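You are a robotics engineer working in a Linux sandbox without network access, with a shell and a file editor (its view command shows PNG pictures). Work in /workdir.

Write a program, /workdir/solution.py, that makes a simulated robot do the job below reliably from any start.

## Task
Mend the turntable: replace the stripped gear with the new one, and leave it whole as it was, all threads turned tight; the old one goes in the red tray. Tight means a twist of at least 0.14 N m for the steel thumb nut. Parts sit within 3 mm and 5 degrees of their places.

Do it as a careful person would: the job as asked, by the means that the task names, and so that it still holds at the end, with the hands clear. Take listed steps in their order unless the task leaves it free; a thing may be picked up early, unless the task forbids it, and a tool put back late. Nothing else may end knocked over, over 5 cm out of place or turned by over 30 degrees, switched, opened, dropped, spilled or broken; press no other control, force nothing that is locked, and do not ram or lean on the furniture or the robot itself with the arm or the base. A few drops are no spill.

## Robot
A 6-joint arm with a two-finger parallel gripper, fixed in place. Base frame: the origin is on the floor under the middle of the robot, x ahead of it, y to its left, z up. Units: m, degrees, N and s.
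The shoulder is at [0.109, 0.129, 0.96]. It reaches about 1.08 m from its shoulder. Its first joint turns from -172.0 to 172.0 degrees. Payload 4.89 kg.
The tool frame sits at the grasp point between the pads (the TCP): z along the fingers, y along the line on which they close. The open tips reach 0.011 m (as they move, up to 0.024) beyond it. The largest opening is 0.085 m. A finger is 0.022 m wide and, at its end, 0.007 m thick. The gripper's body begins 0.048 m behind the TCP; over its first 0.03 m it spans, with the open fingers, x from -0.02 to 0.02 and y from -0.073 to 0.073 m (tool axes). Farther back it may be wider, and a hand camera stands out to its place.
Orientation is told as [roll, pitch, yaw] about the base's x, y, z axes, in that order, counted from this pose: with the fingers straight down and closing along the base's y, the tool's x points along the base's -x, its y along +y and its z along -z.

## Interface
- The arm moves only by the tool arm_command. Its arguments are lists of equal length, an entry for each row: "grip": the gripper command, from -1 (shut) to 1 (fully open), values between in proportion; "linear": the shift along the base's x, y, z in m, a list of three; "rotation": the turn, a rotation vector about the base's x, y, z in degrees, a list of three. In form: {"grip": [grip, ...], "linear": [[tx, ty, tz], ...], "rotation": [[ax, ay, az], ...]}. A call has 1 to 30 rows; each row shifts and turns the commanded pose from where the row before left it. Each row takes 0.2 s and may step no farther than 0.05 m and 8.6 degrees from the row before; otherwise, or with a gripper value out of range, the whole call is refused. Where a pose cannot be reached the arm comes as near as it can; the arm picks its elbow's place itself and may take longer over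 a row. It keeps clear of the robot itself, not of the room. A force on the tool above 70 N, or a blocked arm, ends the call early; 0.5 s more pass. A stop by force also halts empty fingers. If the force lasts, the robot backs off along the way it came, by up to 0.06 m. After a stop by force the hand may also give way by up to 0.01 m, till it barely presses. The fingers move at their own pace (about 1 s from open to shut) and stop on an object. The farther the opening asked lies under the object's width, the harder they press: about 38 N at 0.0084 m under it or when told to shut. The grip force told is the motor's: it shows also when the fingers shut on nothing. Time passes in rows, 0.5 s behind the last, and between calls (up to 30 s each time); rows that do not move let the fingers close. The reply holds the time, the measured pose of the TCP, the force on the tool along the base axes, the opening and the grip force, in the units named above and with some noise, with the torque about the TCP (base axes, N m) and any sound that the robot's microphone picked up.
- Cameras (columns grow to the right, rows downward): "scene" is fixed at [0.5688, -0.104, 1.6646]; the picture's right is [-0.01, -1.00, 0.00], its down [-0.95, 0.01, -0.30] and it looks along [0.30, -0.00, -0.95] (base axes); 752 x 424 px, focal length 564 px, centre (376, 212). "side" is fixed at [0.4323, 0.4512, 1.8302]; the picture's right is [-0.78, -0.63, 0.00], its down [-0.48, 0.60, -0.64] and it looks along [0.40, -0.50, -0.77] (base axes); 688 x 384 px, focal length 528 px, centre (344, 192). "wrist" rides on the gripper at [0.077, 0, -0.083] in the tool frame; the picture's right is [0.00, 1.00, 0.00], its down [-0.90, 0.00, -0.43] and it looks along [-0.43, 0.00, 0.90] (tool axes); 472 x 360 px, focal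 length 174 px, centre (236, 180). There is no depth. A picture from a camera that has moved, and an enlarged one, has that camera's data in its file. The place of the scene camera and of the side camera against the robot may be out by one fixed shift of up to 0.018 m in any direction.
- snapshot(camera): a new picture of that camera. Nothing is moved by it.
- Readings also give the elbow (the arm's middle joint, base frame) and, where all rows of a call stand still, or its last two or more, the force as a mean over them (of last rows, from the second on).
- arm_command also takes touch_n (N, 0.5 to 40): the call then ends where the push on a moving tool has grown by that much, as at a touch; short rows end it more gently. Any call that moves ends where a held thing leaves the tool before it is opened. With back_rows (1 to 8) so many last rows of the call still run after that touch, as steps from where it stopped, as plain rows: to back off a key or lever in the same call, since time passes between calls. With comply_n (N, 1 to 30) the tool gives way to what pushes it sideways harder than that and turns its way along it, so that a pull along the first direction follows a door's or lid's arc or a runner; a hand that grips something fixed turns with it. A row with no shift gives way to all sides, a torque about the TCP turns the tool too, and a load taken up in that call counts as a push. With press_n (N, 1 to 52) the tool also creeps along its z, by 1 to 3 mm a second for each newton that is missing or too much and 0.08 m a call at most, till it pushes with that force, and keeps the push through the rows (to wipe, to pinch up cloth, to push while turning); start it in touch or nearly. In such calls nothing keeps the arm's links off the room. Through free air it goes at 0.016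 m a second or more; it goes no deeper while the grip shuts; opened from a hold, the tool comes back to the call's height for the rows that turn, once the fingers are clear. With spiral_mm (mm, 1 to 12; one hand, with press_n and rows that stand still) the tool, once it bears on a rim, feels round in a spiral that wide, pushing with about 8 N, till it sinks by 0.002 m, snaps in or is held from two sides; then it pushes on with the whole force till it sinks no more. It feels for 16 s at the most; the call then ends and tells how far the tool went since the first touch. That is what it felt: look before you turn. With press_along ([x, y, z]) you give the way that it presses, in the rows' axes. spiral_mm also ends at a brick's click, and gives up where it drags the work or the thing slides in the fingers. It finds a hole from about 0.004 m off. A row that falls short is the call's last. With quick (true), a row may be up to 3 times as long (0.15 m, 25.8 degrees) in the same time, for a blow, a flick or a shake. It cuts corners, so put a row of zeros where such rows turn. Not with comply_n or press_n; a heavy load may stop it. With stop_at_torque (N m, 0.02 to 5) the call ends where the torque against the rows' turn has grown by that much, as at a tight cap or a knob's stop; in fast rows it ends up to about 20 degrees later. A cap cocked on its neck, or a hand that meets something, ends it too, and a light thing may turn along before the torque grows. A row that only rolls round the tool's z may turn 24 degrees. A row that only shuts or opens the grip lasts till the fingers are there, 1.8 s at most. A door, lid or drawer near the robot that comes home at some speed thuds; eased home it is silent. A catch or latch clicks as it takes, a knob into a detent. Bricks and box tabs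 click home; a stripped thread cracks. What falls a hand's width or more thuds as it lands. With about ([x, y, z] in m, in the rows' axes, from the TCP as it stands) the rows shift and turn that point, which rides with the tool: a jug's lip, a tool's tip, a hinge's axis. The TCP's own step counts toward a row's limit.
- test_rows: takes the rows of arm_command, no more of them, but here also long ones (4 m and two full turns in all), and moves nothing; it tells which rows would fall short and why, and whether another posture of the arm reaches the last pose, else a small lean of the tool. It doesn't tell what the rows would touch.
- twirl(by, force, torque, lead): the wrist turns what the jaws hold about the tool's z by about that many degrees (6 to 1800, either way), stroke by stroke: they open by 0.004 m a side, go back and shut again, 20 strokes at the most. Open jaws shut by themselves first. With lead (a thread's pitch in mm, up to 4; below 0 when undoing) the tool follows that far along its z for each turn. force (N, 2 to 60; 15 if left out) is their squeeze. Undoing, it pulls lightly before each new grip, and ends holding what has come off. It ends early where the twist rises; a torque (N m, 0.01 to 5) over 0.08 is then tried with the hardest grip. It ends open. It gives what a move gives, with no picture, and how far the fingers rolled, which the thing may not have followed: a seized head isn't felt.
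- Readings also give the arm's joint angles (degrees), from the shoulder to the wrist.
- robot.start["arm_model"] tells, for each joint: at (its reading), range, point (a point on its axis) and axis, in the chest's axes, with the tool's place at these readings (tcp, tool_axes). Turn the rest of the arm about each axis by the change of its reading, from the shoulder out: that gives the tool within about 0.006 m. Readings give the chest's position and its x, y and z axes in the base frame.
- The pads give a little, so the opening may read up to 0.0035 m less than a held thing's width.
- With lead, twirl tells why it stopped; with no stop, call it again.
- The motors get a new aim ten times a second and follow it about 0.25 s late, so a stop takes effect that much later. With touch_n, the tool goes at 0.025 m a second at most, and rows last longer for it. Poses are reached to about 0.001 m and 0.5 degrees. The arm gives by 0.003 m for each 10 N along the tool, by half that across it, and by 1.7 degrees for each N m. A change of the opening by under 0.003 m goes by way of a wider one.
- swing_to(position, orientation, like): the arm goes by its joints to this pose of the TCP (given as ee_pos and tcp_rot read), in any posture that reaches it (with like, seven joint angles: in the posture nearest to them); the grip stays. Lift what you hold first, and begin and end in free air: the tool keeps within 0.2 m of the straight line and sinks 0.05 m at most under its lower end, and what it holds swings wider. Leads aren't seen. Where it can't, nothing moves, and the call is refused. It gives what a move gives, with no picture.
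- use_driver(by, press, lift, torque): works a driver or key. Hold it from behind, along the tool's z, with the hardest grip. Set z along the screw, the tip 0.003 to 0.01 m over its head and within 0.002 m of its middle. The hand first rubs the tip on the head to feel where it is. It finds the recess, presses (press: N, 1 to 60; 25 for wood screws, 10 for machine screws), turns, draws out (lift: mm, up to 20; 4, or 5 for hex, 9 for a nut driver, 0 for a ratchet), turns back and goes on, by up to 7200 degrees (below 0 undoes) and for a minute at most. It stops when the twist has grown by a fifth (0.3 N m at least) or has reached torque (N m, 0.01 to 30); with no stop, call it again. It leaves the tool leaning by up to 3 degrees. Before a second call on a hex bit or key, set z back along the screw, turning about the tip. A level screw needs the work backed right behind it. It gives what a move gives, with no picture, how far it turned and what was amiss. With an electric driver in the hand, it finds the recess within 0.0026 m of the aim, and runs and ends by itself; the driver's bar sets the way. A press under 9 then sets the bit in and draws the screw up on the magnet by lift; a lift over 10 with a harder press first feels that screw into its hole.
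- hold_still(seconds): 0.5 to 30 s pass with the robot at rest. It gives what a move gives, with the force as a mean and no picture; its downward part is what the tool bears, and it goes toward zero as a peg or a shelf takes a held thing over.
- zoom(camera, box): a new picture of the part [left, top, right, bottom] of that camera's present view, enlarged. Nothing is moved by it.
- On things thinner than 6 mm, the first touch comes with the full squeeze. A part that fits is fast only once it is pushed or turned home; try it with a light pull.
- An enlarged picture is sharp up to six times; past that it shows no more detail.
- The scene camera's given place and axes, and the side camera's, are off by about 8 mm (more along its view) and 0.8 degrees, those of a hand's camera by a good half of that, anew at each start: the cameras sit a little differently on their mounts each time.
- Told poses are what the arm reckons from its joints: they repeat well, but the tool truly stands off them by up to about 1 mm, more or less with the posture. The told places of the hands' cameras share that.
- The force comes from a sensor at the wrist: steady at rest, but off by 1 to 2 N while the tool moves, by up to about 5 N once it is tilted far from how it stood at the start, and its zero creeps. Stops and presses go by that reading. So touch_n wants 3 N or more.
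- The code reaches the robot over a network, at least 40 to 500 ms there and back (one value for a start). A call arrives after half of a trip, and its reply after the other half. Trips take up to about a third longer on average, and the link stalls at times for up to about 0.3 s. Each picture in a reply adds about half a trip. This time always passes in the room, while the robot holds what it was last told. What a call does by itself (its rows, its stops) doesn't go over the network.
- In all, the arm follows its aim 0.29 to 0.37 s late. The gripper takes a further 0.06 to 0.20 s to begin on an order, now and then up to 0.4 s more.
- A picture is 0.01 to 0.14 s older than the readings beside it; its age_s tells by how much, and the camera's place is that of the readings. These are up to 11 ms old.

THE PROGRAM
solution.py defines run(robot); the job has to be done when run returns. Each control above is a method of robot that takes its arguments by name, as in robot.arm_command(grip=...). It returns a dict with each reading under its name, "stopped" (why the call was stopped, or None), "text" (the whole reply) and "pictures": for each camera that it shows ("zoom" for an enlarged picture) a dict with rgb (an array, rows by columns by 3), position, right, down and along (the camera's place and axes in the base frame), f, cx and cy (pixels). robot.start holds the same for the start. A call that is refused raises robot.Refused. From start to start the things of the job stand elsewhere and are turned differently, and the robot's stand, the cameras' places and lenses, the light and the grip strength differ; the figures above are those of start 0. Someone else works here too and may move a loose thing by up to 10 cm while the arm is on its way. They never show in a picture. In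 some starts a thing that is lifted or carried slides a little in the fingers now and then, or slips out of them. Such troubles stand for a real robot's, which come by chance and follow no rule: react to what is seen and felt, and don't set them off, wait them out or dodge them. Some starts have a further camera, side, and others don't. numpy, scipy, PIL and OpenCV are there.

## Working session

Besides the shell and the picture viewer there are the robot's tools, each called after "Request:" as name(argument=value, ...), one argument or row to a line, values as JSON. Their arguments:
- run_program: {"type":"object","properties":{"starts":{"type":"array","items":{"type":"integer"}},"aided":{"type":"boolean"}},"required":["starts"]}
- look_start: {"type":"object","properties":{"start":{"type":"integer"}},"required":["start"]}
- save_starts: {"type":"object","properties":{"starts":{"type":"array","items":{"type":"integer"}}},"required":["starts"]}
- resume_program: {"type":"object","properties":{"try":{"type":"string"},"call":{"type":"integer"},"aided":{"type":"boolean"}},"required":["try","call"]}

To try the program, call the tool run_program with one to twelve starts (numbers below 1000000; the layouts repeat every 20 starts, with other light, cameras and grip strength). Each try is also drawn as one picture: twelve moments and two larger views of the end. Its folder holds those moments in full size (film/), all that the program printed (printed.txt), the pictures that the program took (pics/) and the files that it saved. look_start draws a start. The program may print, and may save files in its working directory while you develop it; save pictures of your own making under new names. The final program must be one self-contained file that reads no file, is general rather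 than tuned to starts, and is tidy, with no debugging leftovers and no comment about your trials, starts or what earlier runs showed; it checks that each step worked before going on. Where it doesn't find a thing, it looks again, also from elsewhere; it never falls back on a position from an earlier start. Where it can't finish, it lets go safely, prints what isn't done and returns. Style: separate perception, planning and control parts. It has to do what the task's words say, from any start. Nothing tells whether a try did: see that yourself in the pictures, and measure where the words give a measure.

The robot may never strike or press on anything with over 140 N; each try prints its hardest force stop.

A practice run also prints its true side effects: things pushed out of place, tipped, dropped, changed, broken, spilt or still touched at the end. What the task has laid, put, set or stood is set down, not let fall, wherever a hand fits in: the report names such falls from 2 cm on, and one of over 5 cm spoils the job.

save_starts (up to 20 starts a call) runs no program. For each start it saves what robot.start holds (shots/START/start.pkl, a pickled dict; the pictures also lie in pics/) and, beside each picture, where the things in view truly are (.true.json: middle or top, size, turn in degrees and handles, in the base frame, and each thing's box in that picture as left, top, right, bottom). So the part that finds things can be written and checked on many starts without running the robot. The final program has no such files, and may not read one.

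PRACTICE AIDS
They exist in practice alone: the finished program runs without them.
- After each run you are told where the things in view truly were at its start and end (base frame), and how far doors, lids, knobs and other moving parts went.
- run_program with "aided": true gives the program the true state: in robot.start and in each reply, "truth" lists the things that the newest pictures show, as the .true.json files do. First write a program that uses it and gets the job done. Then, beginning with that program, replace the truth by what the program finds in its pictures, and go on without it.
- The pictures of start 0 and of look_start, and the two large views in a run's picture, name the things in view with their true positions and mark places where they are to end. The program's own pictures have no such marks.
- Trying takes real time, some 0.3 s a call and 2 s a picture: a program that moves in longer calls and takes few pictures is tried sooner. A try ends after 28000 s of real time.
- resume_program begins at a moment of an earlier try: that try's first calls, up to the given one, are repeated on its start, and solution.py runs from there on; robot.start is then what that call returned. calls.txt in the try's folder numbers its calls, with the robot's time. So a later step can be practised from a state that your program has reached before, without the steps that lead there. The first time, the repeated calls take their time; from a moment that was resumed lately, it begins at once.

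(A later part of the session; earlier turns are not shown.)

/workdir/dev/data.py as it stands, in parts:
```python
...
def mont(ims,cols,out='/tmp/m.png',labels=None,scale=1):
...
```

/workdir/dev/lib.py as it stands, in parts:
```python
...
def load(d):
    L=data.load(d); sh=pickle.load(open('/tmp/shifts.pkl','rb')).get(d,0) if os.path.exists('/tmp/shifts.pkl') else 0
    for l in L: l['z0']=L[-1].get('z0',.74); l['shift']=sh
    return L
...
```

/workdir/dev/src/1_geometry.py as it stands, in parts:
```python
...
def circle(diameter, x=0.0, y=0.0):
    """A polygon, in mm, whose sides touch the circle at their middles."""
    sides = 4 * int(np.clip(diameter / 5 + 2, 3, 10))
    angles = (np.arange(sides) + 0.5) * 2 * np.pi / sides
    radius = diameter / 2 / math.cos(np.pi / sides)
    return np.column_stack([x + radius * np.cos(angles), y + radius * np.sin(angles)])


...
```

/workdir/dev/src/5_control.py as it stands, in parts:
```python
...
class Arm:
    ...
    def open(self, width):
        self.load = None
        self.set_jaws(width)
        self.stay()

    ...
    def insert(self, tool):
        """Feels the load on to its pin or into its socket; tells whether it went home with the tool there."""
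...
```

```bash
cd /workdir; grep -v "^      #" runs/015_start60/log.txt | cut -c1-170 | head -230
```

```text
== surveying the bench 0 # None
  mount [-1.1  5.7  1.6] [-0.64, 0.12, 0.39] cap [ 840.2 -130.5  825.3] moved [ 0.1  8.9 -0.5] err 0.22
  search[12] red tray 5s 
      [ 816.8 -285.2  744.3] tilt 0 yaw 81 share 0.46 n 231  
      [ 977.1 -496.5  744.3] tilt 0 yaw -0 share 0.26 n 191  
      [ 915.  -496.3  744.3] tilt 0 yaw 0 share 0.25 n 189 
  search[12] motor rest 2s 
      [ 964.  -160.9  744.3] tilt 0 yaw -270 share 0.53 n 129  
      [888.3 376.5 744.3] tilt 0 yaw -3 share 0.51 n 66  
      [971.3 292.9 744.3] tilt 0 yaw 2 share 0.42 n 100 
  search[12] new gear 1s 
      [ 960.3 -294.7  744.3] tilt 0 yaw -0 share 0.52 n 117 | true-est [ 1.7  0.7 -3.3] yaw 0.0 tilt 0/0 
      [855.    5.6 744.3] tilt 0 yaw 0 share 0.38 n 3 | true-est [ 107.  -299.6   -3.3] yaw -0.0 tilt 0/0 
      [ 839.7 -165.2  744.3] tilt 0 yaw 0 share 0.26 n 2 | true-est [ 122.3 -128.8   -3.3] yaw -0.0 tilt 0/0
  set_down -4.7
  bench z 744.3 -> 739.5
  mount [-1.1  5.8  6.3] [-0.63, 0.12, 0.39] cap [ 840.2 -130.5  820.5] moved [ 0.   0.  -4.7] err 0.21
== taking off the deck 72.7 # 33
  pick deck [839.3 -43.4 828.9] yaw -90 lean 0 -> [939.3 -41.2 764.9] yaw -90 lean 0
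  look[13] turntable share 0.75 n 924 shift [1.1 0.5 0. ] spin 0.0 | true-est [-0.2  0.3  0.5] yaw 0.2 tilt 0/0
  look[14] deck share 0.72 n 396 shift [-0.1  0.8  0. ] spin 0.0 | true-est [-0.2 -0.9  2.2] yaw 0.2 tilt 0/0
  grip[15] deck ok share 0.76 across 0.8 d [ 0.1 -0.2 -0.4] 1.0 | true-est [-0.7  0.4  2.2] yaw 0.2 tilt 0/0
  set_down -0.1
  enter deck [939.3 -41.2 739.5] tilt 0 yaw 90 
  look[16] deck share 0.68 n 396 shift [-0.2 -0.3  0. ] spin -0.1 | true-est [-0.1 -0.4  2.2] yaw 0.3 tilt 0/0
== taking off the index disc 96.8 # 49
  pick index disc [840.4 -42.9 818.5] yaw -90 lean 0 -> [840.8  79.6 762.5] yaw -90 lean 0
  look[17] turntable share 0.68 n 751 shift [-0.2 -0.5  0. ] spin -0.0 | true-est [0.  0.9 0.5] yaw 0.3 tilt 0/0
  look[18] index disc share 0.69 n 66 shift [-0.  -0.3  0. ] spin -0.0 | true-est [-0.1  0.8  0.5] yaw 0.0 tilt 0/0
  grip[19] index disc ok share 0.69 across 0.5 d [-0.7 -0.   0. ] 0.1 | true-est [-0.7  0.3  0.8] yaw 0.0 tilt 0/0
  set_down 0.1
  enter index disc [840.8  79.6 739.5] tilt 0 yaw 90 
  look[20] index disc share 0.73 n 69 shift [0.3 0.2 0. ] spin 0.0 | true-est [-0.1  0.1  0.5] yaw 0.0 tilt 0/0
== taking off the motor 121.6 # 65
  pick motor [ 838.7 -129.9  825.2] yaw -30 lean 5 -> [ 963.  -160.3  796.2] yaw -30 lean 5
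  look[21] turntable share 0.66 n 825 shift [0.4 0.2 0. ] spin -0.0 | true-est [-0.4  0.6  0.5] yaw 0.3 tilt 0/0
  look[22] motor share 0.78 n 108 shift [ 0.3 -0.6 -0. ] spin -0.1 | true-est [-0.4  0.8  0.5] yaw 0.4 tilt 0/0
  look[23] motor rest share 0.73 n 111 shift [1.4 0.4 0. ] spin -0.5 | true-est [-0.4  0.6 -0. ] yaw 0.2 tilt 0/0
  grip[24] motor ok share 0.78 across 0.8 d [-1.3 -0.2  0.7] 0.6 | true-est [-0.5 -0.3  0.1] yaw 0.7 tilt 0/0
  set_down 0.1
  enter motor [ 965.4 -160.6  741.5] tilt 0 yaw 90 
  look[25] motor share 0.84 n 108 shift [ 0.6 -0.6 -0. ] spin -0.2 | true-est [-0.   0.1  0.5] yaw 0.5 tilt 0/0
== taking off the thumb nut at the deck 145.8 # 82
  pick thumb nut at the deck [840.8  11.9 815.5] yaw -90 lean 0 -> [841.4 139.4 765.5] yaw -90 lean 0
  look[26] turntable share 0.66 n 678 shift [-0.9 -0.3 -0. ] spin 0.1 | true-est [0.5 1.  0.5] yaw 0.2 tilt 0/0
  look[27] thumb nut at the deck share 0.71 n 53 shift [ 0.1 -0.4  0. ] spin 0.0 | true-est [ 0.1  0.9 -0. ] yaw -0.0 tilt 0/0
  grip[28] thumb nut at the deck ok share 0.65 across 0.5 d [-2.1 -0.1  1.8] 1.3 | true-est [-1.1  0.7  0.4] yaw 0.0 tilt 0/0
  set_down -0.1
  enter thumb nut at the deck [841.4 139.4 739.5] tilt 0 yaw 90 
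  look[29] thumb nut at the deck share 0.80 n 53 shift [-0.1  1.1  0. ] spin 0.0 | true-est [-0.3 -0.5 -0. ] yaw 0.0 tilt 0/0
== taking off the thumb nut at the motor 250.6 # 134
  pick thumb nut at the motor [ 839.2 -173.5  815.5] yaw -90 lean 0 -> [ 929.  -221.3  765.5] yaw -90 lean 0
  look[30] turntable share 0.82 n 431 shift [ 0.9 -0.2 -0. ] spin -0.0 | true-est [-0.4  1.1  0.5] yaw 0.2 tilt 0/0
  look[31] thumb nut at the motor share 0.71 n 53 shift [-0.1 -0.4 -0. ] spin 0.0 | true-est [-0.  1. -0.] yaw -0.0 tilt 0/0
  grip[32] thumb nut at the motor ok share 0.66 across 1.2 d [-3.3  0.   2.2] 1.1 | true-est [-0.2  0.1  1. ] yaw -0.0 tilt 0/0
  set_down -0.1
  enter thumb nut at the motor [ 929.  -221.3  739.5] tilt 0 yaw 90 
  look[33] thumb nut at the motor share 0.78 n 53 shift [-0.  -0.1  0. ] spin 0.0 | true-est [ 0.1  0.4 -0. ] yaw -0.0 tilt 0/0
== taking off the bearing plate 355.9 # 185
  pick bearing plate [840.4 -81.6 803.1] yaw -90 lean 0 -> [720.4 -80.7 761.1] yaw -90 lean 0
  look[34] turntable share 0.69 n 633 shift [-0.3  0.6  0. ] spin -0.0 | true-est [-0.1  0.5  0.5] yaw 0.2 tilt 0/0
  look[35] bearing plate share 0.72 n 345 shift [-0.1 -0.1  0. ] spin -0.0 | true-est [0.  0.2 0.5] yaw 0.3 tilt 0/0
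  grip[36] bearing plate ok share 0.80 across 0.4 d [-0.6 -0.2  0. ] 0.1 | true-est [-0.3  0.3  0.2] yaw 0.1 tilt 1/0
  set_down 0.3
  enter bearing plate [720.4 -80.7 739.5] tilt 0 yaw 90 
  look[37] bearing plate share 0.82 n 358 shift [ 0.5 -0.4 -0. ] spin -0.0 | true-est [0.1 0.1 0.5] yaw 0.2 tilt 0/0
== taking off the brass gear 380.8 # 201
  pick brass gear [ 840.  -106.1  795.5] yaw -90 lean 0 -> [750.7  69.9 774.5] yaw -90 lean 0
  look[38] turntable share 0.57 n 615 shift [ 0.2  0.2 -0. ] spin 0.1 | true-est [-0.3  0.3  0.5] yaw 0.2 tilt 0/0
  look[39] brass gear share 0.54 n 88 shift [-0.  -0.3  0. ] spin 0.0 | true-est [-0.2  0.3  1. ] yaw 0.0 tilt 0/0
  grip[40] brass gear ok share 0.60 across 0.9 d [-0.7 -0.2 -0.2] 1.0 | true-est [-1.  -0.   1.2] yaw 0.0 tilt 0/0
  set_down -0.1
  enter brass gear [750.7  69.9 739.5] tilt 0 yaw 90 
  look[41] brass gear share 0.61 n 90 shift [-0.3 -0.7  0. ] spin -0.0 | true-est [-0.4  0.8  1. ] yaw 0.0 tilt 0/0
== taking off the black gear 406.1 # 217
  pick black gear [840.3 -76.9 784.5] yaw -90 lean 0 -> [940.8  69.4 772.5] yaw -90 lean 0
  look[42] turntable share 0.60 n 574 shift [-0.2 -0.3 -0. ] spin -0.1 | true-est [-0.2  0.7  0.5] yaw 0.3 tilt 0/0
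  look[43] black gear share 0.49 n 88 shift [-0.  -0.6  0. ] spin 0.0 | true-est [-0.1  0.8  0.5] yaw -0.0 tilt 0/0
  grip[44] black gear ok share 0.57 across 0.7 d [-1.2 -0.2  0.7] 1.4 | true-est [0.2 0.1 0.4] yaw -0.0 tilt 0/0
  set_down 0.0
  enter black gear [940.8  69.4 739.5] tilt 0 yaw 90 
  look[45] black gear share 0.60 n 98 shift [0.1 0.1 0. ] spin -0.0 | true-est [ 0.1 -0.5  0.5] yaw 0.0 tilt 0/0
== taking off the stripped gear 433.6 # 233
  pick stripped gear [840.3 -43.3 792.7] yaw -90 lean 0 -> [ 816.8 -285.2  784.7] yaw -99 lean 0
  look[46] turntable share 0.59 n 474 shift [ 0.   0.1 -0. ] spin 0.0 | true-est [-0.2  0.5  0.5] yaw 0.2 tilt 0/0
  look[47] stripped gear share 0.61 n 127 shift [ 0.1 -0.5 -0. ] spin 0.0 | true-est [-0.4  0.6  1.5] yaw -0.0 tilt 0/0
  look[48] red tray share 0.57 n 255 shift [ 1.9 -0.3 -0. ] spin 0.2 | true-est [0.3 1.4 0.7] yaw 0.2 tilt 0/0
  grip[49] stripped gear ok share 0.47 across 0.9 d [ 0.6  0.3 -1.4] 2.1 | true-est [-0.1  0.   1.4] yaw -0.0 tilt 0/0
  set_down 0.3
  enter stripped gear [ 818.7 -285.4  743.5] tilt 0 yaw 81 
  look[50] stripped gear share 0.55 n 127 shift [ 0.  -0.5 -0. ] spin -0.0 | true-est [0.2 0.9 1.5] yaw 0.0 tilt 0/0
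== fitting the new gear 459.4 # 250
  pick new gear [ 957.9 -294.7  782.3] yaw -180 lean 10 -> [840.3 -45.5 794.3] yaw -90 lean 10
  look[51] new gear share 0.68 n 101 shift [1.6 0.7 0. ] spin 0.0 | true-est [0.1 0.  1.5] yaw -0.0 tilt 0/0
  look[52] new gear share 0.56 n 112 shift [-0.7 -0.   0. ] spin -0.0 | true-est [0.8 0.  1.5] yaw -0.0 tilt 0/0
  look[53] turntable share 0.69 n 242 shift [-0.5  0.1 -0. ] spin -0.1 | true-est [0.3 0.4 0.5] yaw 0.3 tilt 0/0
  grip[54] new gear ok share 0.54 across 0.6 d [ 2.2  0.1 -2.7] 1.0 | true-est [-0.3  1.1  1.2] yaw 0.0 tilt 0/0
  insert True [ 0.5 -0.7 -0.2]
  enter new gear [839.9 -43.  751.5] tilt 0 yaw 90 mounted
  look[55] turntable share 0.58 n 467 shift [ 0.4 -0.  -0. ] spin 0.1 | true-est [-0.1  0.4  0.5] yaw 0.2 tilt 0/0
  look[56] new gear share 0.57 n 111 shift [-0.  -0.2  0. ] spin -0.0 | true-est [-0.3  0.2  1.5] yaw -0.0 tilt 0/0
== fitting the black gear 487.9 # 269
  pick black gear [940.9  69.5 772.5] yaw -90 lean 0 -> [840.2 -77.  784.5] yaw -90 lean 0
  look[57] black gear share 0.60 n 98 shift [-0.1 -0.2  0. ] spin -0.0 | true-est [ 0.2 -0.3  0.5] yaw 0.0 tilt 0/0
  look[58] black gear share 0.61 n 101 shift [ 0.1 -0.7  0. ] spin -0.0 | true-est [0.  0.4 0.5] yaw 0.0 tilt 0/0
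  look[59] turntable share 0.59 n 404 shift [-0. -0. -0.] spin 0.1 | true-est [-0.1  0.4  0.5] yaw 0.2 tilt 0/0
  grip[60] black gear ok share 0.53 across 0.2 d [-0.3 -0.1  0.2] 0.6 | true-est [0.1 1.5 0.4] yaw -0.0 tilt 0/0
  insert True [-0.1 -0.9 -0.1]
  enter black gear [840.1 -77.  751.5] tilt 0 yaw 90 mounted
  look[61] turntable share 0.57 n 574 shift [ 0.1  0.1 -0. ] spin -0.1 | true-est [-0.2  0.4  0.5] yaw 0.2 tilt 0/0
  look[62] black gear share 0.49 n 88 shift [-0.  -0.1  0. ] spin 0.0 | true-est [-0.2  0.1  0.5] yaw 0.0 tilt 0/0
== fitting the brass gear 518.3 # 288
  pick brass gear [750.4  69.2 774.5] yaw -90 lean 0 -> [ 840.1 -106.   795.5] yaw -90 lean 0
  look[63] brass gear share 0.61 n 90 shift [-0.   0.2  0. ] spin -0.0 | true-est [-0.4  0.6  1. ] yaw 0.0 tilt 0/0
  look[64] brass gear share 0.62 n 93 shift [-0.2 -0.6  0. ] spin 0.0 | true-est [-0.2  1.2  1. ] yaw 0.0 tilt 0/0
  look[65] turntable share 0.58 n 460 shift [0.1 0.1 0. ] spin 0.0 | true-est [-0.3  0.3  0.5] yaw 0.2 tilt 0/0
  grip[66] brass gear ok share 0.55 across 0.4 d [ 0.7 -0.3 -0.4] 1.5 | true-est [-0.   0.9  0.9] yaw 0.0 tilt 0/0
  insert True [-0.4 -0.4 -0. ]
  enter brass gear [ 840.2 -105.9  760.5] tilt 0 yaw 90 mounted
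  look[67] turntable share 0.57 n 615 shift [-0.4  0.3  0. ] spin -0.1 | true-est [ 0.  -0.   0.5] yaw 0.3 tilt 0/0
  look[68] brass gear share 0.55 n 87 shift [-0.1 -0.3  0. ] spin -0.0 | true-est [ 0.3 -0.1  1. ] yaw 0.0 tilt 0/0
== fitting the bearing plate 551.6 # 309
  pick bearing plate [720.9 -81.1 761.1] yaw -90 lean 0 -> [840.  -80.5 803.1] yaw -90 lean 0
  look[69] bearing plate share 0.82 n 358 shift [ 0.1 -0.  -0. ] spin 0.0 | true-est [-0.   0.1  0.5] yaw 0.2 tilt 0/0
  look[70] bearing plate share 0.81 n 339 shift [-0.3 -0.3  0. ] spin 0.0 | true-est [0.3 0.4 0.5] yaw 0.2 tilt 0/0
  look[71] turntable share 0.85 n 58 shift [ 3.6  2.  -0. ] spin -0.2 | true-est [-3.6 -2.   0.5] yaw 0.4 tilt 0/0
  grip[72] bearing plate ok share 0.76 across 0.3 d [-0.2 -0.2 -0.2] 0.1 | true-est [0.  0.7 0.6] yaw 0.3 tilt 0/0
  insert True [-2.1 -2.   0.5]
  enter bearing plate [843.6 -78.5 781.5] tilt 0 yaw 90 mounted
  look[73] turntable share 0.70 n 636 shift [-2.6 -2.3 -0. ] spin -0.2 | true-est [0.1 0.3 0.5] yaw 0.7 tilt 0/0
  look[74] bearing plate share 0.73 n 344 shift [0.1 0.  0. ] spin -0.0 | true-est [-0.1  0.7  0.5] yaw 0.7 tilt 0/0
== fitting the thumb nut at the deck 590.3 # 332
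  pick thumb nut at the deck [841.3 140.5 765.5] yaw -91 lean 0 -> [842.   12.2 821.5] yaw -91 lean 0
  look[75] thumb nut at the deck share 0.80 n 53 shift [-0.  -0.4  0. ] spin 0.0 | true-est [-0.3 -0.1 -0. ] yaw 0.0 tilt 0/0
  look[76] thumb nut at the deck share 0.77 n 54 shift [ 0.  -0.6 -0. ] spin -0.0 | true-est [-0.3  0.5 -0. ] yaw 0.0 tilt 0/0
  look[77] turntable share 0.62 n 442 shift [-0.4 -0.1 -0. ] spin 0.1 | true-est [0.4 0.3 0.5] yaw 0.6 tilt 0/0
  grip[78] thumb nut at the deck ok share 0.58 across 0.8 d [-2.6 -0.1  1.9] 1.7 | true-est [-0.2  0.7  0.6] yaw 0.0 tilt 1/0
  insert True [-0.3  0.4 -0.4]
  tighten True
  enter thumb nut at the deck [841.5  12.2 789.5] tilt 0 yaw 89 mounted
  look[79] turntable share 0.66 n 658 shift [ 0.2  0.1 -0. ] spin -0.1 | true-est [0.2 0.3 0.5] yaw 0.6 tilt 0/0
  look[80] thumb nut at the deck share 0.68 n 53 shift [-0.2 -0.8 -0. ] spin 0.0 | true-est [-0.7  0.5 -0. ] yaw 0.0 tilt 0/0
== fitting the thumb nut at the motor 715.7 # 386
  pick thumb nut at the motor [ 928.9 -221.4  765.5] yaw -91 lean 0 -> [ 839.8 -172.8  821.5] yaw -91 lean 0
  look[81] thumb nut at the motor share 0.79 n 52 shift [ 0.1 -0.3  0. ] spin 0.0 | true-est [-0.1  0.6 -0. ] yaw -0.0 tilt 0/0
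  look[82] thumb nut at the motor share 0.76 n 54 shift [-0.2 -0.3 -0. ] spin -0.0 | true-est [ 0.1  0.9 -0. ] yaw -0.0 tilt 0/0
  look[83] turntable share 0.83 n 343 shift [0.5 0.3 0. ] spin -0.1 | true-est [-0.3 -0.   0.5] yaw 0.7 tilt 0/0
  grip[84] thumb nut at the motor ok share 0.55 across 0.3 d [-1.3 -0.2  1.1] 1.2 | true-est [0.1 0.9 0.1] yaw 0.0 tilt 0/0
  insert True [ 0.   0.1 -0.2]
  tighten True
  enter thumb nut at the motor [ 840.2 -172.5  789.5] tilt 0 yaw 89 mounted
  look[85] turntable share 0.79 n 440 shift [ 0.3 -0.4  0. ] spin 0.0 | true-est [-0.7  0.4  0.5] yaw 0.7 tilt 0/0
  look[86] thumb nut at the motor share 0.72 n 53 shift [-0.1 -0.8 -0. ] spin 0.0 | true-est [-0.4  0.6 -0. ] yaw 0.0 tilt 0/0
== fitting the motor 841.0 # 440
  pick motor [ 965.  -160.5  796.2] yaw -31 lean 5 -> [ 840.1 -129.3  825.2] yaw -31 lean 5
  look[87] motor share 0.83 n 108 shift [ 0.2 -0.  -0. ] spin -0.0 | true-est [-0.2  0.2  0.5] yaw 0.5 tilt 0/0
  look[88] motor share 0.82 n 109 shift [ 0.2 -0.6 -0. ] spin 0.6 | true-est [-0.4  0.8  0.5] yaw -0.1 tilt 0/0
  look[89] turntable share 0.67 n 717 shift [-0.3  0.1  0. ] spin -0.0 | true-est [-0.4  0.3  0.5] yaw 0.7 tilt 0/0
  grip[90] motor ok share 0.72 across 0.2 d [-0.4 -0.2  0.7] 0.3 | true-est [-1.1  1.2  0.5] yaw -0.2 tilt 0/0
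  insert True [ 1.1 -0.  -0. ]
  enter motor [ 840.8 -129.9  770.5] tilt 0 yaw 89 mounted
  look[91] turntable share 0.64 n 825 shift [0.2 0.2 0. ] spin 0.0 | true-est [-0.6  0.1  0.5] yaw 0.7 tilt 0/0
  look[92] motor share 0.77 n 108 shift [ 0.2 -0.3 -0. ] spin -0.2 | true-est [-0.3  1.   0.5] yaw 0.9 tilt 0/0
== fitting the index disc 866.1 # 459
  pick index disc [841.1  79.9 762.5] yaw -91 lean 0 -> [842.1 -42.7 818.5] yaw -91 lean 0
  look[93] index disc share 0.73 n 70 shift [0.1 0.1 0. ] spin 0.0 | true-est [-0.2  0.   0.5] yaw 0.0 tilt 0/0
  look[94] index disc share 0.77 n 72 shift [-0.3 -0.5  0. ] spin -0.0 | true-est [0.1 0.6 0.5] yaw 0.0 tilt 0/0
  look[95] turntable share 0.67 n 523 shift [-0.5  0.1 -0. ] spin 0.1 | true-est [-0.1  0.1  0.5] yaw 0.6 tilt 0/0
  grip[96] index disc ok share 0.61 across 0.2 d [-0.2 -0.1  0.3] 1.1 | true-est [-0.2  0.6  0.6] yaw -0.0 tilt 0/0
  insert True [-0.1 -0.6 -0.1]
  enter index disc [841.5 -42.7 795.5] tilt 0 yaw 89 mounted
  look[97] turntable share 0.67 n 751 shift [-0.1 -0.2  0. ] spin -0.0 | true-est [0.  0.2 0.5] yaw 0.6 tilt 0/0
  look[98] index disc share 0.68 n 65 shift [-0.2 -0.1  0. ] spin -0.0 | true-est [-0.1  0.9  0.5] yaw -0.0 tilt 0/0
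== fitting the deck 895.8 # 478
  pick deck [939.1 -41.6 764.9] yaw -90 lean 0 -> [841.4 -42.8 828.9] yaw -91 lean 0
  look[99] deck share 0.72 n 396 shift [ 0.3 -0.1  0. ] spin -0.0 | true-est [-0.4 -0.3  2.2] yaw 0.3 tilt 0/0
  look[100] deck share 0.74 n 396 shift [-0.2 -0.   0. ] spin 0.1 | true-est [-0.2 -0.3  2.2] yaw 0.2 tilt 0/0
  look[101] turntable share 0.68 n 288 shift [-0.4  0.4  0. ] spin -0.2 | true-est [ 0.4 -0.2  0.5] yaw 0.8 tilt 0/0
  grip[102] deck ok share 0.77 across 0.8 d [ 0.5 -0.1 -0.6] 0.9 | true-est [ 0.2 -0.3  2.6] yaw -0.3 tilt 0/0
  insert True [ 0.  -0.2 -0.2]
  enter deck [841.2 -42.4 803.5] tilt 0 yaw 89 mounted
  look[103] turntable share 0.69 n 927 shift [ 0.4 -0.1  0. ] spin 0.3 | true-est [ 0.  -0.1  0.5] yaw 0.6 tilt 0/0
  look[104] deck share 0.73 n 396 shift [-0.3  1.   0. ] spin -0.3 | true-est [-0.1 -0.5  2.2] yaw -0.2 tilt 0/0
== checking the tray 921.7 # 497
  look[105] stripped gear share 0.56 n 127 shift [-0.1  0.1 -0. ] spin -0.0 | true-est [0.4 0.8 1.5] yaw 0.0 tilt 0/0
== end 931.3 37.188518302
```

```bash
cd /workdir; grep -v "^      #" runs/015_start61/log.txt | sed -n '/== fitting the black/,$p' | cut -c1-170 | head -60
```

```text
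== fitting the black gear 486.2 # 269
  pick black gear [ 580.3 -149.7  772.3] yaw -90 lean 0 -> [689.9 -76.4 784.3] yaw -90 lean 0
  look[57] black gear share 0.61 n 99 shift [0.1 0.1 0. ] spin 0.0 | true-est [-0.4 -0.4  0.6] yaw 0.0 tilt 0/0
  look[58] black gear share 0.10 n 85 shift [-21.9 -10.4   0. ] spin -0.0 | true-est [-35.6 -43.    0.6] yaw 0.0 tilt 0/0
  SETBACK the black gear is not where it was 496.4 # 274
  search[61] black gear 1s 
      [ 595.3 -161.8  759.3] tilt 91 yaw -181 share 0.16 n 90 | true-est [-58.3 -41.3  -5. ] yaw -0.0 tilt 0/91 
      [ 593.5 -106.7  759.2] tilt 93 yaw -102 share 0.10 n 90 | true-est [-67.6 -82.7  -4.5] yaw -0.0 tilt 0/93
  search[64] black gear 8s 
      [ 523.7 -202.4  738.3] tilt 3 yaw 0 share 0.68 n 96 | true-est [-0.2 -0.4  1.7] yaw -0.0 tilt 0/3 
      [688.8 -61.7 748.8] tilt 30 yaw -260 share 0.24 n 57 | true-est [-164.6 -148.3   -6.9] yaw 0.0 tilt 0/30 
      [605.2  -1.  762.2] tilt 88 yaw -191 share 0.17 n 8 | true-est [ -68.5 -204.6   -8.6] yaw -0.0 tilt 0/88
  search[67] black gear 1s 
      [ 523.3 -202.4  738.9] tilt 0 yaw -0 share 0.62 n 96 | true-est [-0.3 -0.6  1.1] yaw 0.0 tilt 0/0
  enter black gear [ 523.3 -202.4  738.9] tilt 0 yaw 90 
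  pick black gear [ 525.3 -201.9  773.9] yaw -165 lean 10 -> [690.4 -74.5 785.9] yaw -105 lean 10
  look[68] black gear share 0.62 n 100 shift [-0.  0. -0.] spin 0.0 | true-est [-0.3 -0.6  0.6] yaw 0.0 tilt 0/0
  look[69] black gear share 0.66 n 101 shift [-1.  -0.5 -0. ] spin 0.0 | true-est [ 0.7 -0.1  0.6] yaw 0.0 tilt 0/0
  look[70] turntable share 0.60 n 437 shift [ 0.3 -0.1  0. ] spin 0.1 | true-est [-0.2 -0.1  0.6] yaw 0.1 tilt 0/0
  grip[71] black gear ok share 0.60 across 0.2 d [ 0.7 -0.  -0.5] 1.6 | true-est [0.7 0.6 0.9] yaw 0.0 tilt 0/0
  insert True [-0.4 -1.  -0.2]
  enter black gear [690.2 -76.5 751.4] tilt 0 yaw -210 mounted
  look[72] turntable share 0.61 n 585 shift [-0.2  0.2 -0. ] spin 0.1 | true-est [ 0.  -0.2  0.6] yaw 0.1 tilt 0/0
  look[73] black gear share 0.48 n 86 shift [ 0.2 -0.1  0. ] spin 0.0 | true-est [-0.2 -0.5  0.6] yaw 0.0 tilt 0/0
== fitting the brass gear 589.6 # 316
  pick brass gear [ 759.8 -230.6  774.3] yaw -90 lean 0 -> [ 689.9 -105.4  795.3] yaw -90 lean 0
  look[74] brass gear share 0.62 n 90 shift [-0.4  0.1  0. ] spin 0.0 | true-est [ 0.6 -0.6  1.1] yaw -0.0 tilt 0/0
  look[75] brass gear share 0.57 n 92 shift [ 0.1 -0.4  0. ] spin -0.0 | true-est [ 0.4 -0.1  1.1] yaw -0.0 tilt 0/0
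  look[76] turntable share 0.63 n 438 shift [-0.1 -0.   0. ] spin 0.0 | true-est [ 0.1 -0.2  0.6] yaw 0.1 tilt 0/0
  grip[77] brass gear ok share 0.59 across 0.4 d [ 1.3 -0.1 -1.5] 2.3 | true-est [-0.2 -0.3  1.3] yaw -0.0 tilt 0/0
  insert True [ 0.4 -0.5 -0.4]
  enter brass gear [ 689.8 -105.4  760.4] tilt 0 yaw 90 mounted
  look[78] turntable share 0.59 n 621 shift [0.1 0.3 0. ] spin -0.0 | true-est [ 0.1 -0.5  0.6] yaw 0.1 tilt 0/0
  look[79] brass gear share 0.52 n 87 shift [ 0.5 -0.5  0. ] spin -0.0 | true-est [-0.4 -0.4  1.1] yaw -0.0 tilt 0/0
== fitting the bearing plate 617.2 # 335
  pick bearing plate [660.7 159.5 761. ] yaw -90 lean 0 -> [689.9 -80.  803. ] yaw -90 lean 0
  look[80] bearing plate share 0.88 n 358 shift [-0.2  0.3 -0. ] spin -0.0 | true-est [ 0.5 -0.8  0.6] yaw 0.2 tilt 0/0
  look[81] bearing plate share 0.87 n 328 shift [ 0.1 -0.8  0. ] spin 0.0 | true-est [0.4 0.1 0.6] yaw 0.2 tilt 0/0
  look[82] turntable share 0.88 n 58 shift [ 8.3 14.5 -0. ] spin -0.2 | true-est [ -8.3 -15.    0.6] yaw 0.3 tilt 0/0
  SETBACK the turntable is not where it was 637.7 # 345
  grip[83] bearing plate ok share 0.82 across 0.3 d [ 0.2 -0.1 -0.2] 0.2 | true-est [-0.2  0.4  1. ] yaw 0.2 tilt 0/0
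  set_down 0.1
  enter bearing plate [650.3 160.6 739.4] tilt 0 yaw 90 
  look[84] bearing plate share 0.88 n 358 shift [ 0.2  0.7 -0. ] spin -0.1 | true-est [ 0.5 -0.2  0.6] yaw 0.2 tilt 0/0
  search[87] turntable 3s 
      [689.9 -79.9 739.3] tilt 0 yaw 90 share 0.58 n 644 | true-est [0.1 0.  0.7] yaw 0.1 tilt 0/0 
      [673.1 -88.  738.9] tilt 5 yaw -219 share 0.12 n 603 | true-est [19.3  9.2  1.2] yaw -51.2 tilt 0/5
  enter turntable [689.9 -79.9 739.3] tilt 0 yaw 90 
  pick bearing plate [650.5 161.2 761. ] yaw -90 lean 0 -> [689.9 -80.4 803. ] yaw -90 lean 0
  look[88] bearing plate share 0.88 n 358 shift [ 0.2  0.1 -0. ] spin 0.0 | true-est [ 0.3 -0.3  0.6] yaw 0.2 tilt 0/0
  look[89] bearing plate share 0.87 n 328 shift [-0.1 -0.4  0. ] spin 0.0 | true-est [0.4 0.1 0.6] yaw 0.2 tilt 0/0
  look[90] turntable share 0.88 n 58 shift [  8.8 -13.8  -0. ] spin -0.2 | true-est [-8.6 13.7  0.6] yaw 0.3 tilt 0/0
  SETBACK the turntable is not where it was 691.2 # 370
  grip[91] bearing plate ok share 0.80 across 0.2 d [-0.2 -0.  -0.2] 0.3 | true-est [0.1 0.1 1.2] yaw 0.1 tilt 0/0
  set_down -0.1
  enter bearing plate [650.3 160.2 739.4] tilt 0 yaw 90 
  look[92] bearing plate share 0.88 n 358 shift [ 0.1 -0.  -0. ] spin -0.1 | true-est [ 0.6 -0.2  0.6] yaw 0.2 tilt 0/0
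  search[95] turntable 3s 
      [689.8 -79.9 739.2] tilt 0 yaw 90 share 0.58 n 644 | true-est [0.1 0.1 0.8] yaw 0.1 tilt 0/0
  enter turntable [689.8 -79.9 739.2] tilt 0 yaw 90 
```

```bash
cd /workdir; grep -B12 -A3 "sticks on" runs/015_start61/log.txt | cut -c1-260 | head -30; grep -c spiral runs/015_start6*/log.txt; grep "twirl" runs/015_start60/log.txt | cut -c1-700
cat > dev/umap.py <<'EOF'
import sys,pickle,numpy as np,cv2; sys.path.insert(0,'/workdir/dev'); from data import mont
ims=[]
for d in sys.argv[1:]:
    u=np.load(d+'/unknown.npz'); m=u['unknown']; c=u['corner']; P=pickle.load(open(d+'/pics.pkl','rb'))
    im=cv2.applyColorMap(np.clip(m/.26*255,0,255).astype(np.uint8),cv2.COLORMAP_JET)[...,::-1].copy(); im[m==0]=255
    k=max(range(len(P)),key=lambda k:len(P[k]['poses']))
    for n,(at,ax) in P[k]['poses'].items(): cv2.circle(im,tuple(np.rint((at[:2]-c)*1e3).astype(int).tolist()),12,(0,0,0),-1)
    ims.append(np.ascontiguousarray(im.transpose(1,0,2)[::-1,::-1][200:850]))
mont(ims,min(len(ims),3),labels=[d[-10:] for d in sys.argv[1:]],scale=.5)
EOF
python dev/umap.py runs/015_start60 runs/015_start61
```

```text
  look[136] bearing plate share 0.87 n 358 shift [ 0.1  0.2 -0. ] spin -0.0 | true-est [ 0.5 -0.6  0.6] yaw -0.2 tilt 0/0
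      # 513 1002.5 1 d[0.1 0.1 0.1] r[0. 0. 0.] [0.6605, 0.1609, 0.8643] [-0.1, -0.1, -89.6] F [0.1, 0.3, 0.2] w 0.0703  
      # 514 1007.5 21 d[   0.     0.  -103.4] r[0. 0. 0.] [0.6612, 0.1608, 0.7612] [-0.1, -0.1, -89.6] F [0.5, 0.4, 0.5] w 0.0703 {'touch_n': 6} 
  look[137] bearing plate share 0.88 n 328 shift [ 0.1 -0.6  0. ] spin 0.0 | true-est [ 0.4 -0.   0.6] yaw -0.3 tilt 0/0
      # 516 1008.7 1 d[-0.1 -0.7  0. ] r[0. 0. 0.] [0.6601, 0.1601, 0.7614] [-0.1, -0.1, -89.6] F [0.8, 0.1, 0.3] w 0.0703  
      # 517 1010.6 1 d[0. 0. 0.] r[0. 0. 0.] [0.6601, 0.1601, 0.7615] [0.0, -0.1, -89.6] F [-0.8, 1.0, 3.8] w 0.0561  ['mean force: [0.25, 0.53, 2.05]']
      # 518 1011.5 12 d[ 0.   0.  56.4] r[0. 0. 0.] [0.6599, 0.1601, 0.7615] [0.0, -0.1, -89.6] F [0.7, 0.7, 1.1] w 0.0561 {'touch_n': 8} ["stopped in row 1: the force on the tool changed by as much as was asked; the commanded pose now lies on the row's line, 
      # 519 1012.5 1 d[ 0.   0.  -0.4] r[0. 0. 0.] [0.66, 0.1601, 0.7615] [0.0, -0.1, -89.6] F [-0.3, 0.4, 0.9] w 0.0561 {'touch_n': 12} 
      # 520 1013.6 2 d[0.  0.  8.5] r[0. 0. 0.] [0.6606, 0.1594, 0.7688] [-0.1, -0.1, -89.6] F [0.6, 0.9, -1.9] w 0.0561 {'touch_n': 5} 
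      # 521 1015.9 14 d[  0.    0.1 -19.8] r[0. 0. 0.] [0.6604, 0.1599, 0.7617] [0.0, -0.1, -89.6] F [0.5, 0.1, -1.7] w 0.0561 {'touch_n': 4} ["stopped in row 9: the force on the tool changed by as much as was asked; the commanded pose now lies on the row's li
  set_down 0.1
      # 522 1017.3 1 d[0. 0. 0.] r[0. 0. 0.] [0.6605, 0.1599, 0.7618] [0.0, -0.1, -89.6] F [0.2, 0.4, 0.3] w 0.0708  ['mean force: [0.3, 0.2, -0.15]']
  SETBACK it sticks on the way up 1017.3 # 522
      # 523 1021.1 15 d[ -0.2  -0.1 112.7] r[ 0.   0.  89.6] [0.6606, 0.16, 0.8746] [0.1, 0.0, -0.3] F [0.5, 0.5, 0.2] w 0.0088  
      # 525 1026.3 21 d[-0.1  0.   0. ] r[   0.    0. -150.] [0.6609, 0.16, 0.8741] [0.0, 0.0, -150.2] F [0.4, 0.4, 0.2] w 0.0088  
      # 527 1033.3 30 d[0. 0. 0.] r[  0.    0.  237.3] [0.6605, 0.1599, 0.8744] [0.0, 0.0, 87.2] F [0.5, 0.0, 0.1] w 0.0088  
runs/015_start60/log.txt:3
runs/015_start61/log.txt:1
      # 381 710.1 twirl [0.8415, 0.0122, 0.8167] [0.0, 0.1, -20.7] F [0.8, 0.6, -0.1] w 0.0337 {'by': 720, 'force': 30, 'lead': 1.0, 'torque': 0.2} ['mean force: [0.73, 0.79, -0.46]', 'fingers rolled: 234.0', 'strokes: 4', 'stopped: the twist at the wrist rose to the torque asked for']
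      # 435 835.4 twirl [0.8402, -0.1732, 0.8166] [0.3, 0.0, -22.3] F [0.4, 1.1, 0.8] w 0.0323 {'by': 720, 'force': 30, 'lead': 1.0, 'torque': 0.2} ['mean force: [0.2, 1.21, 0.66]', 'fingers rolled: 224.0', 'strokes: 4', 'stopped: the twist at the wrist rose to the torque asked for']
```

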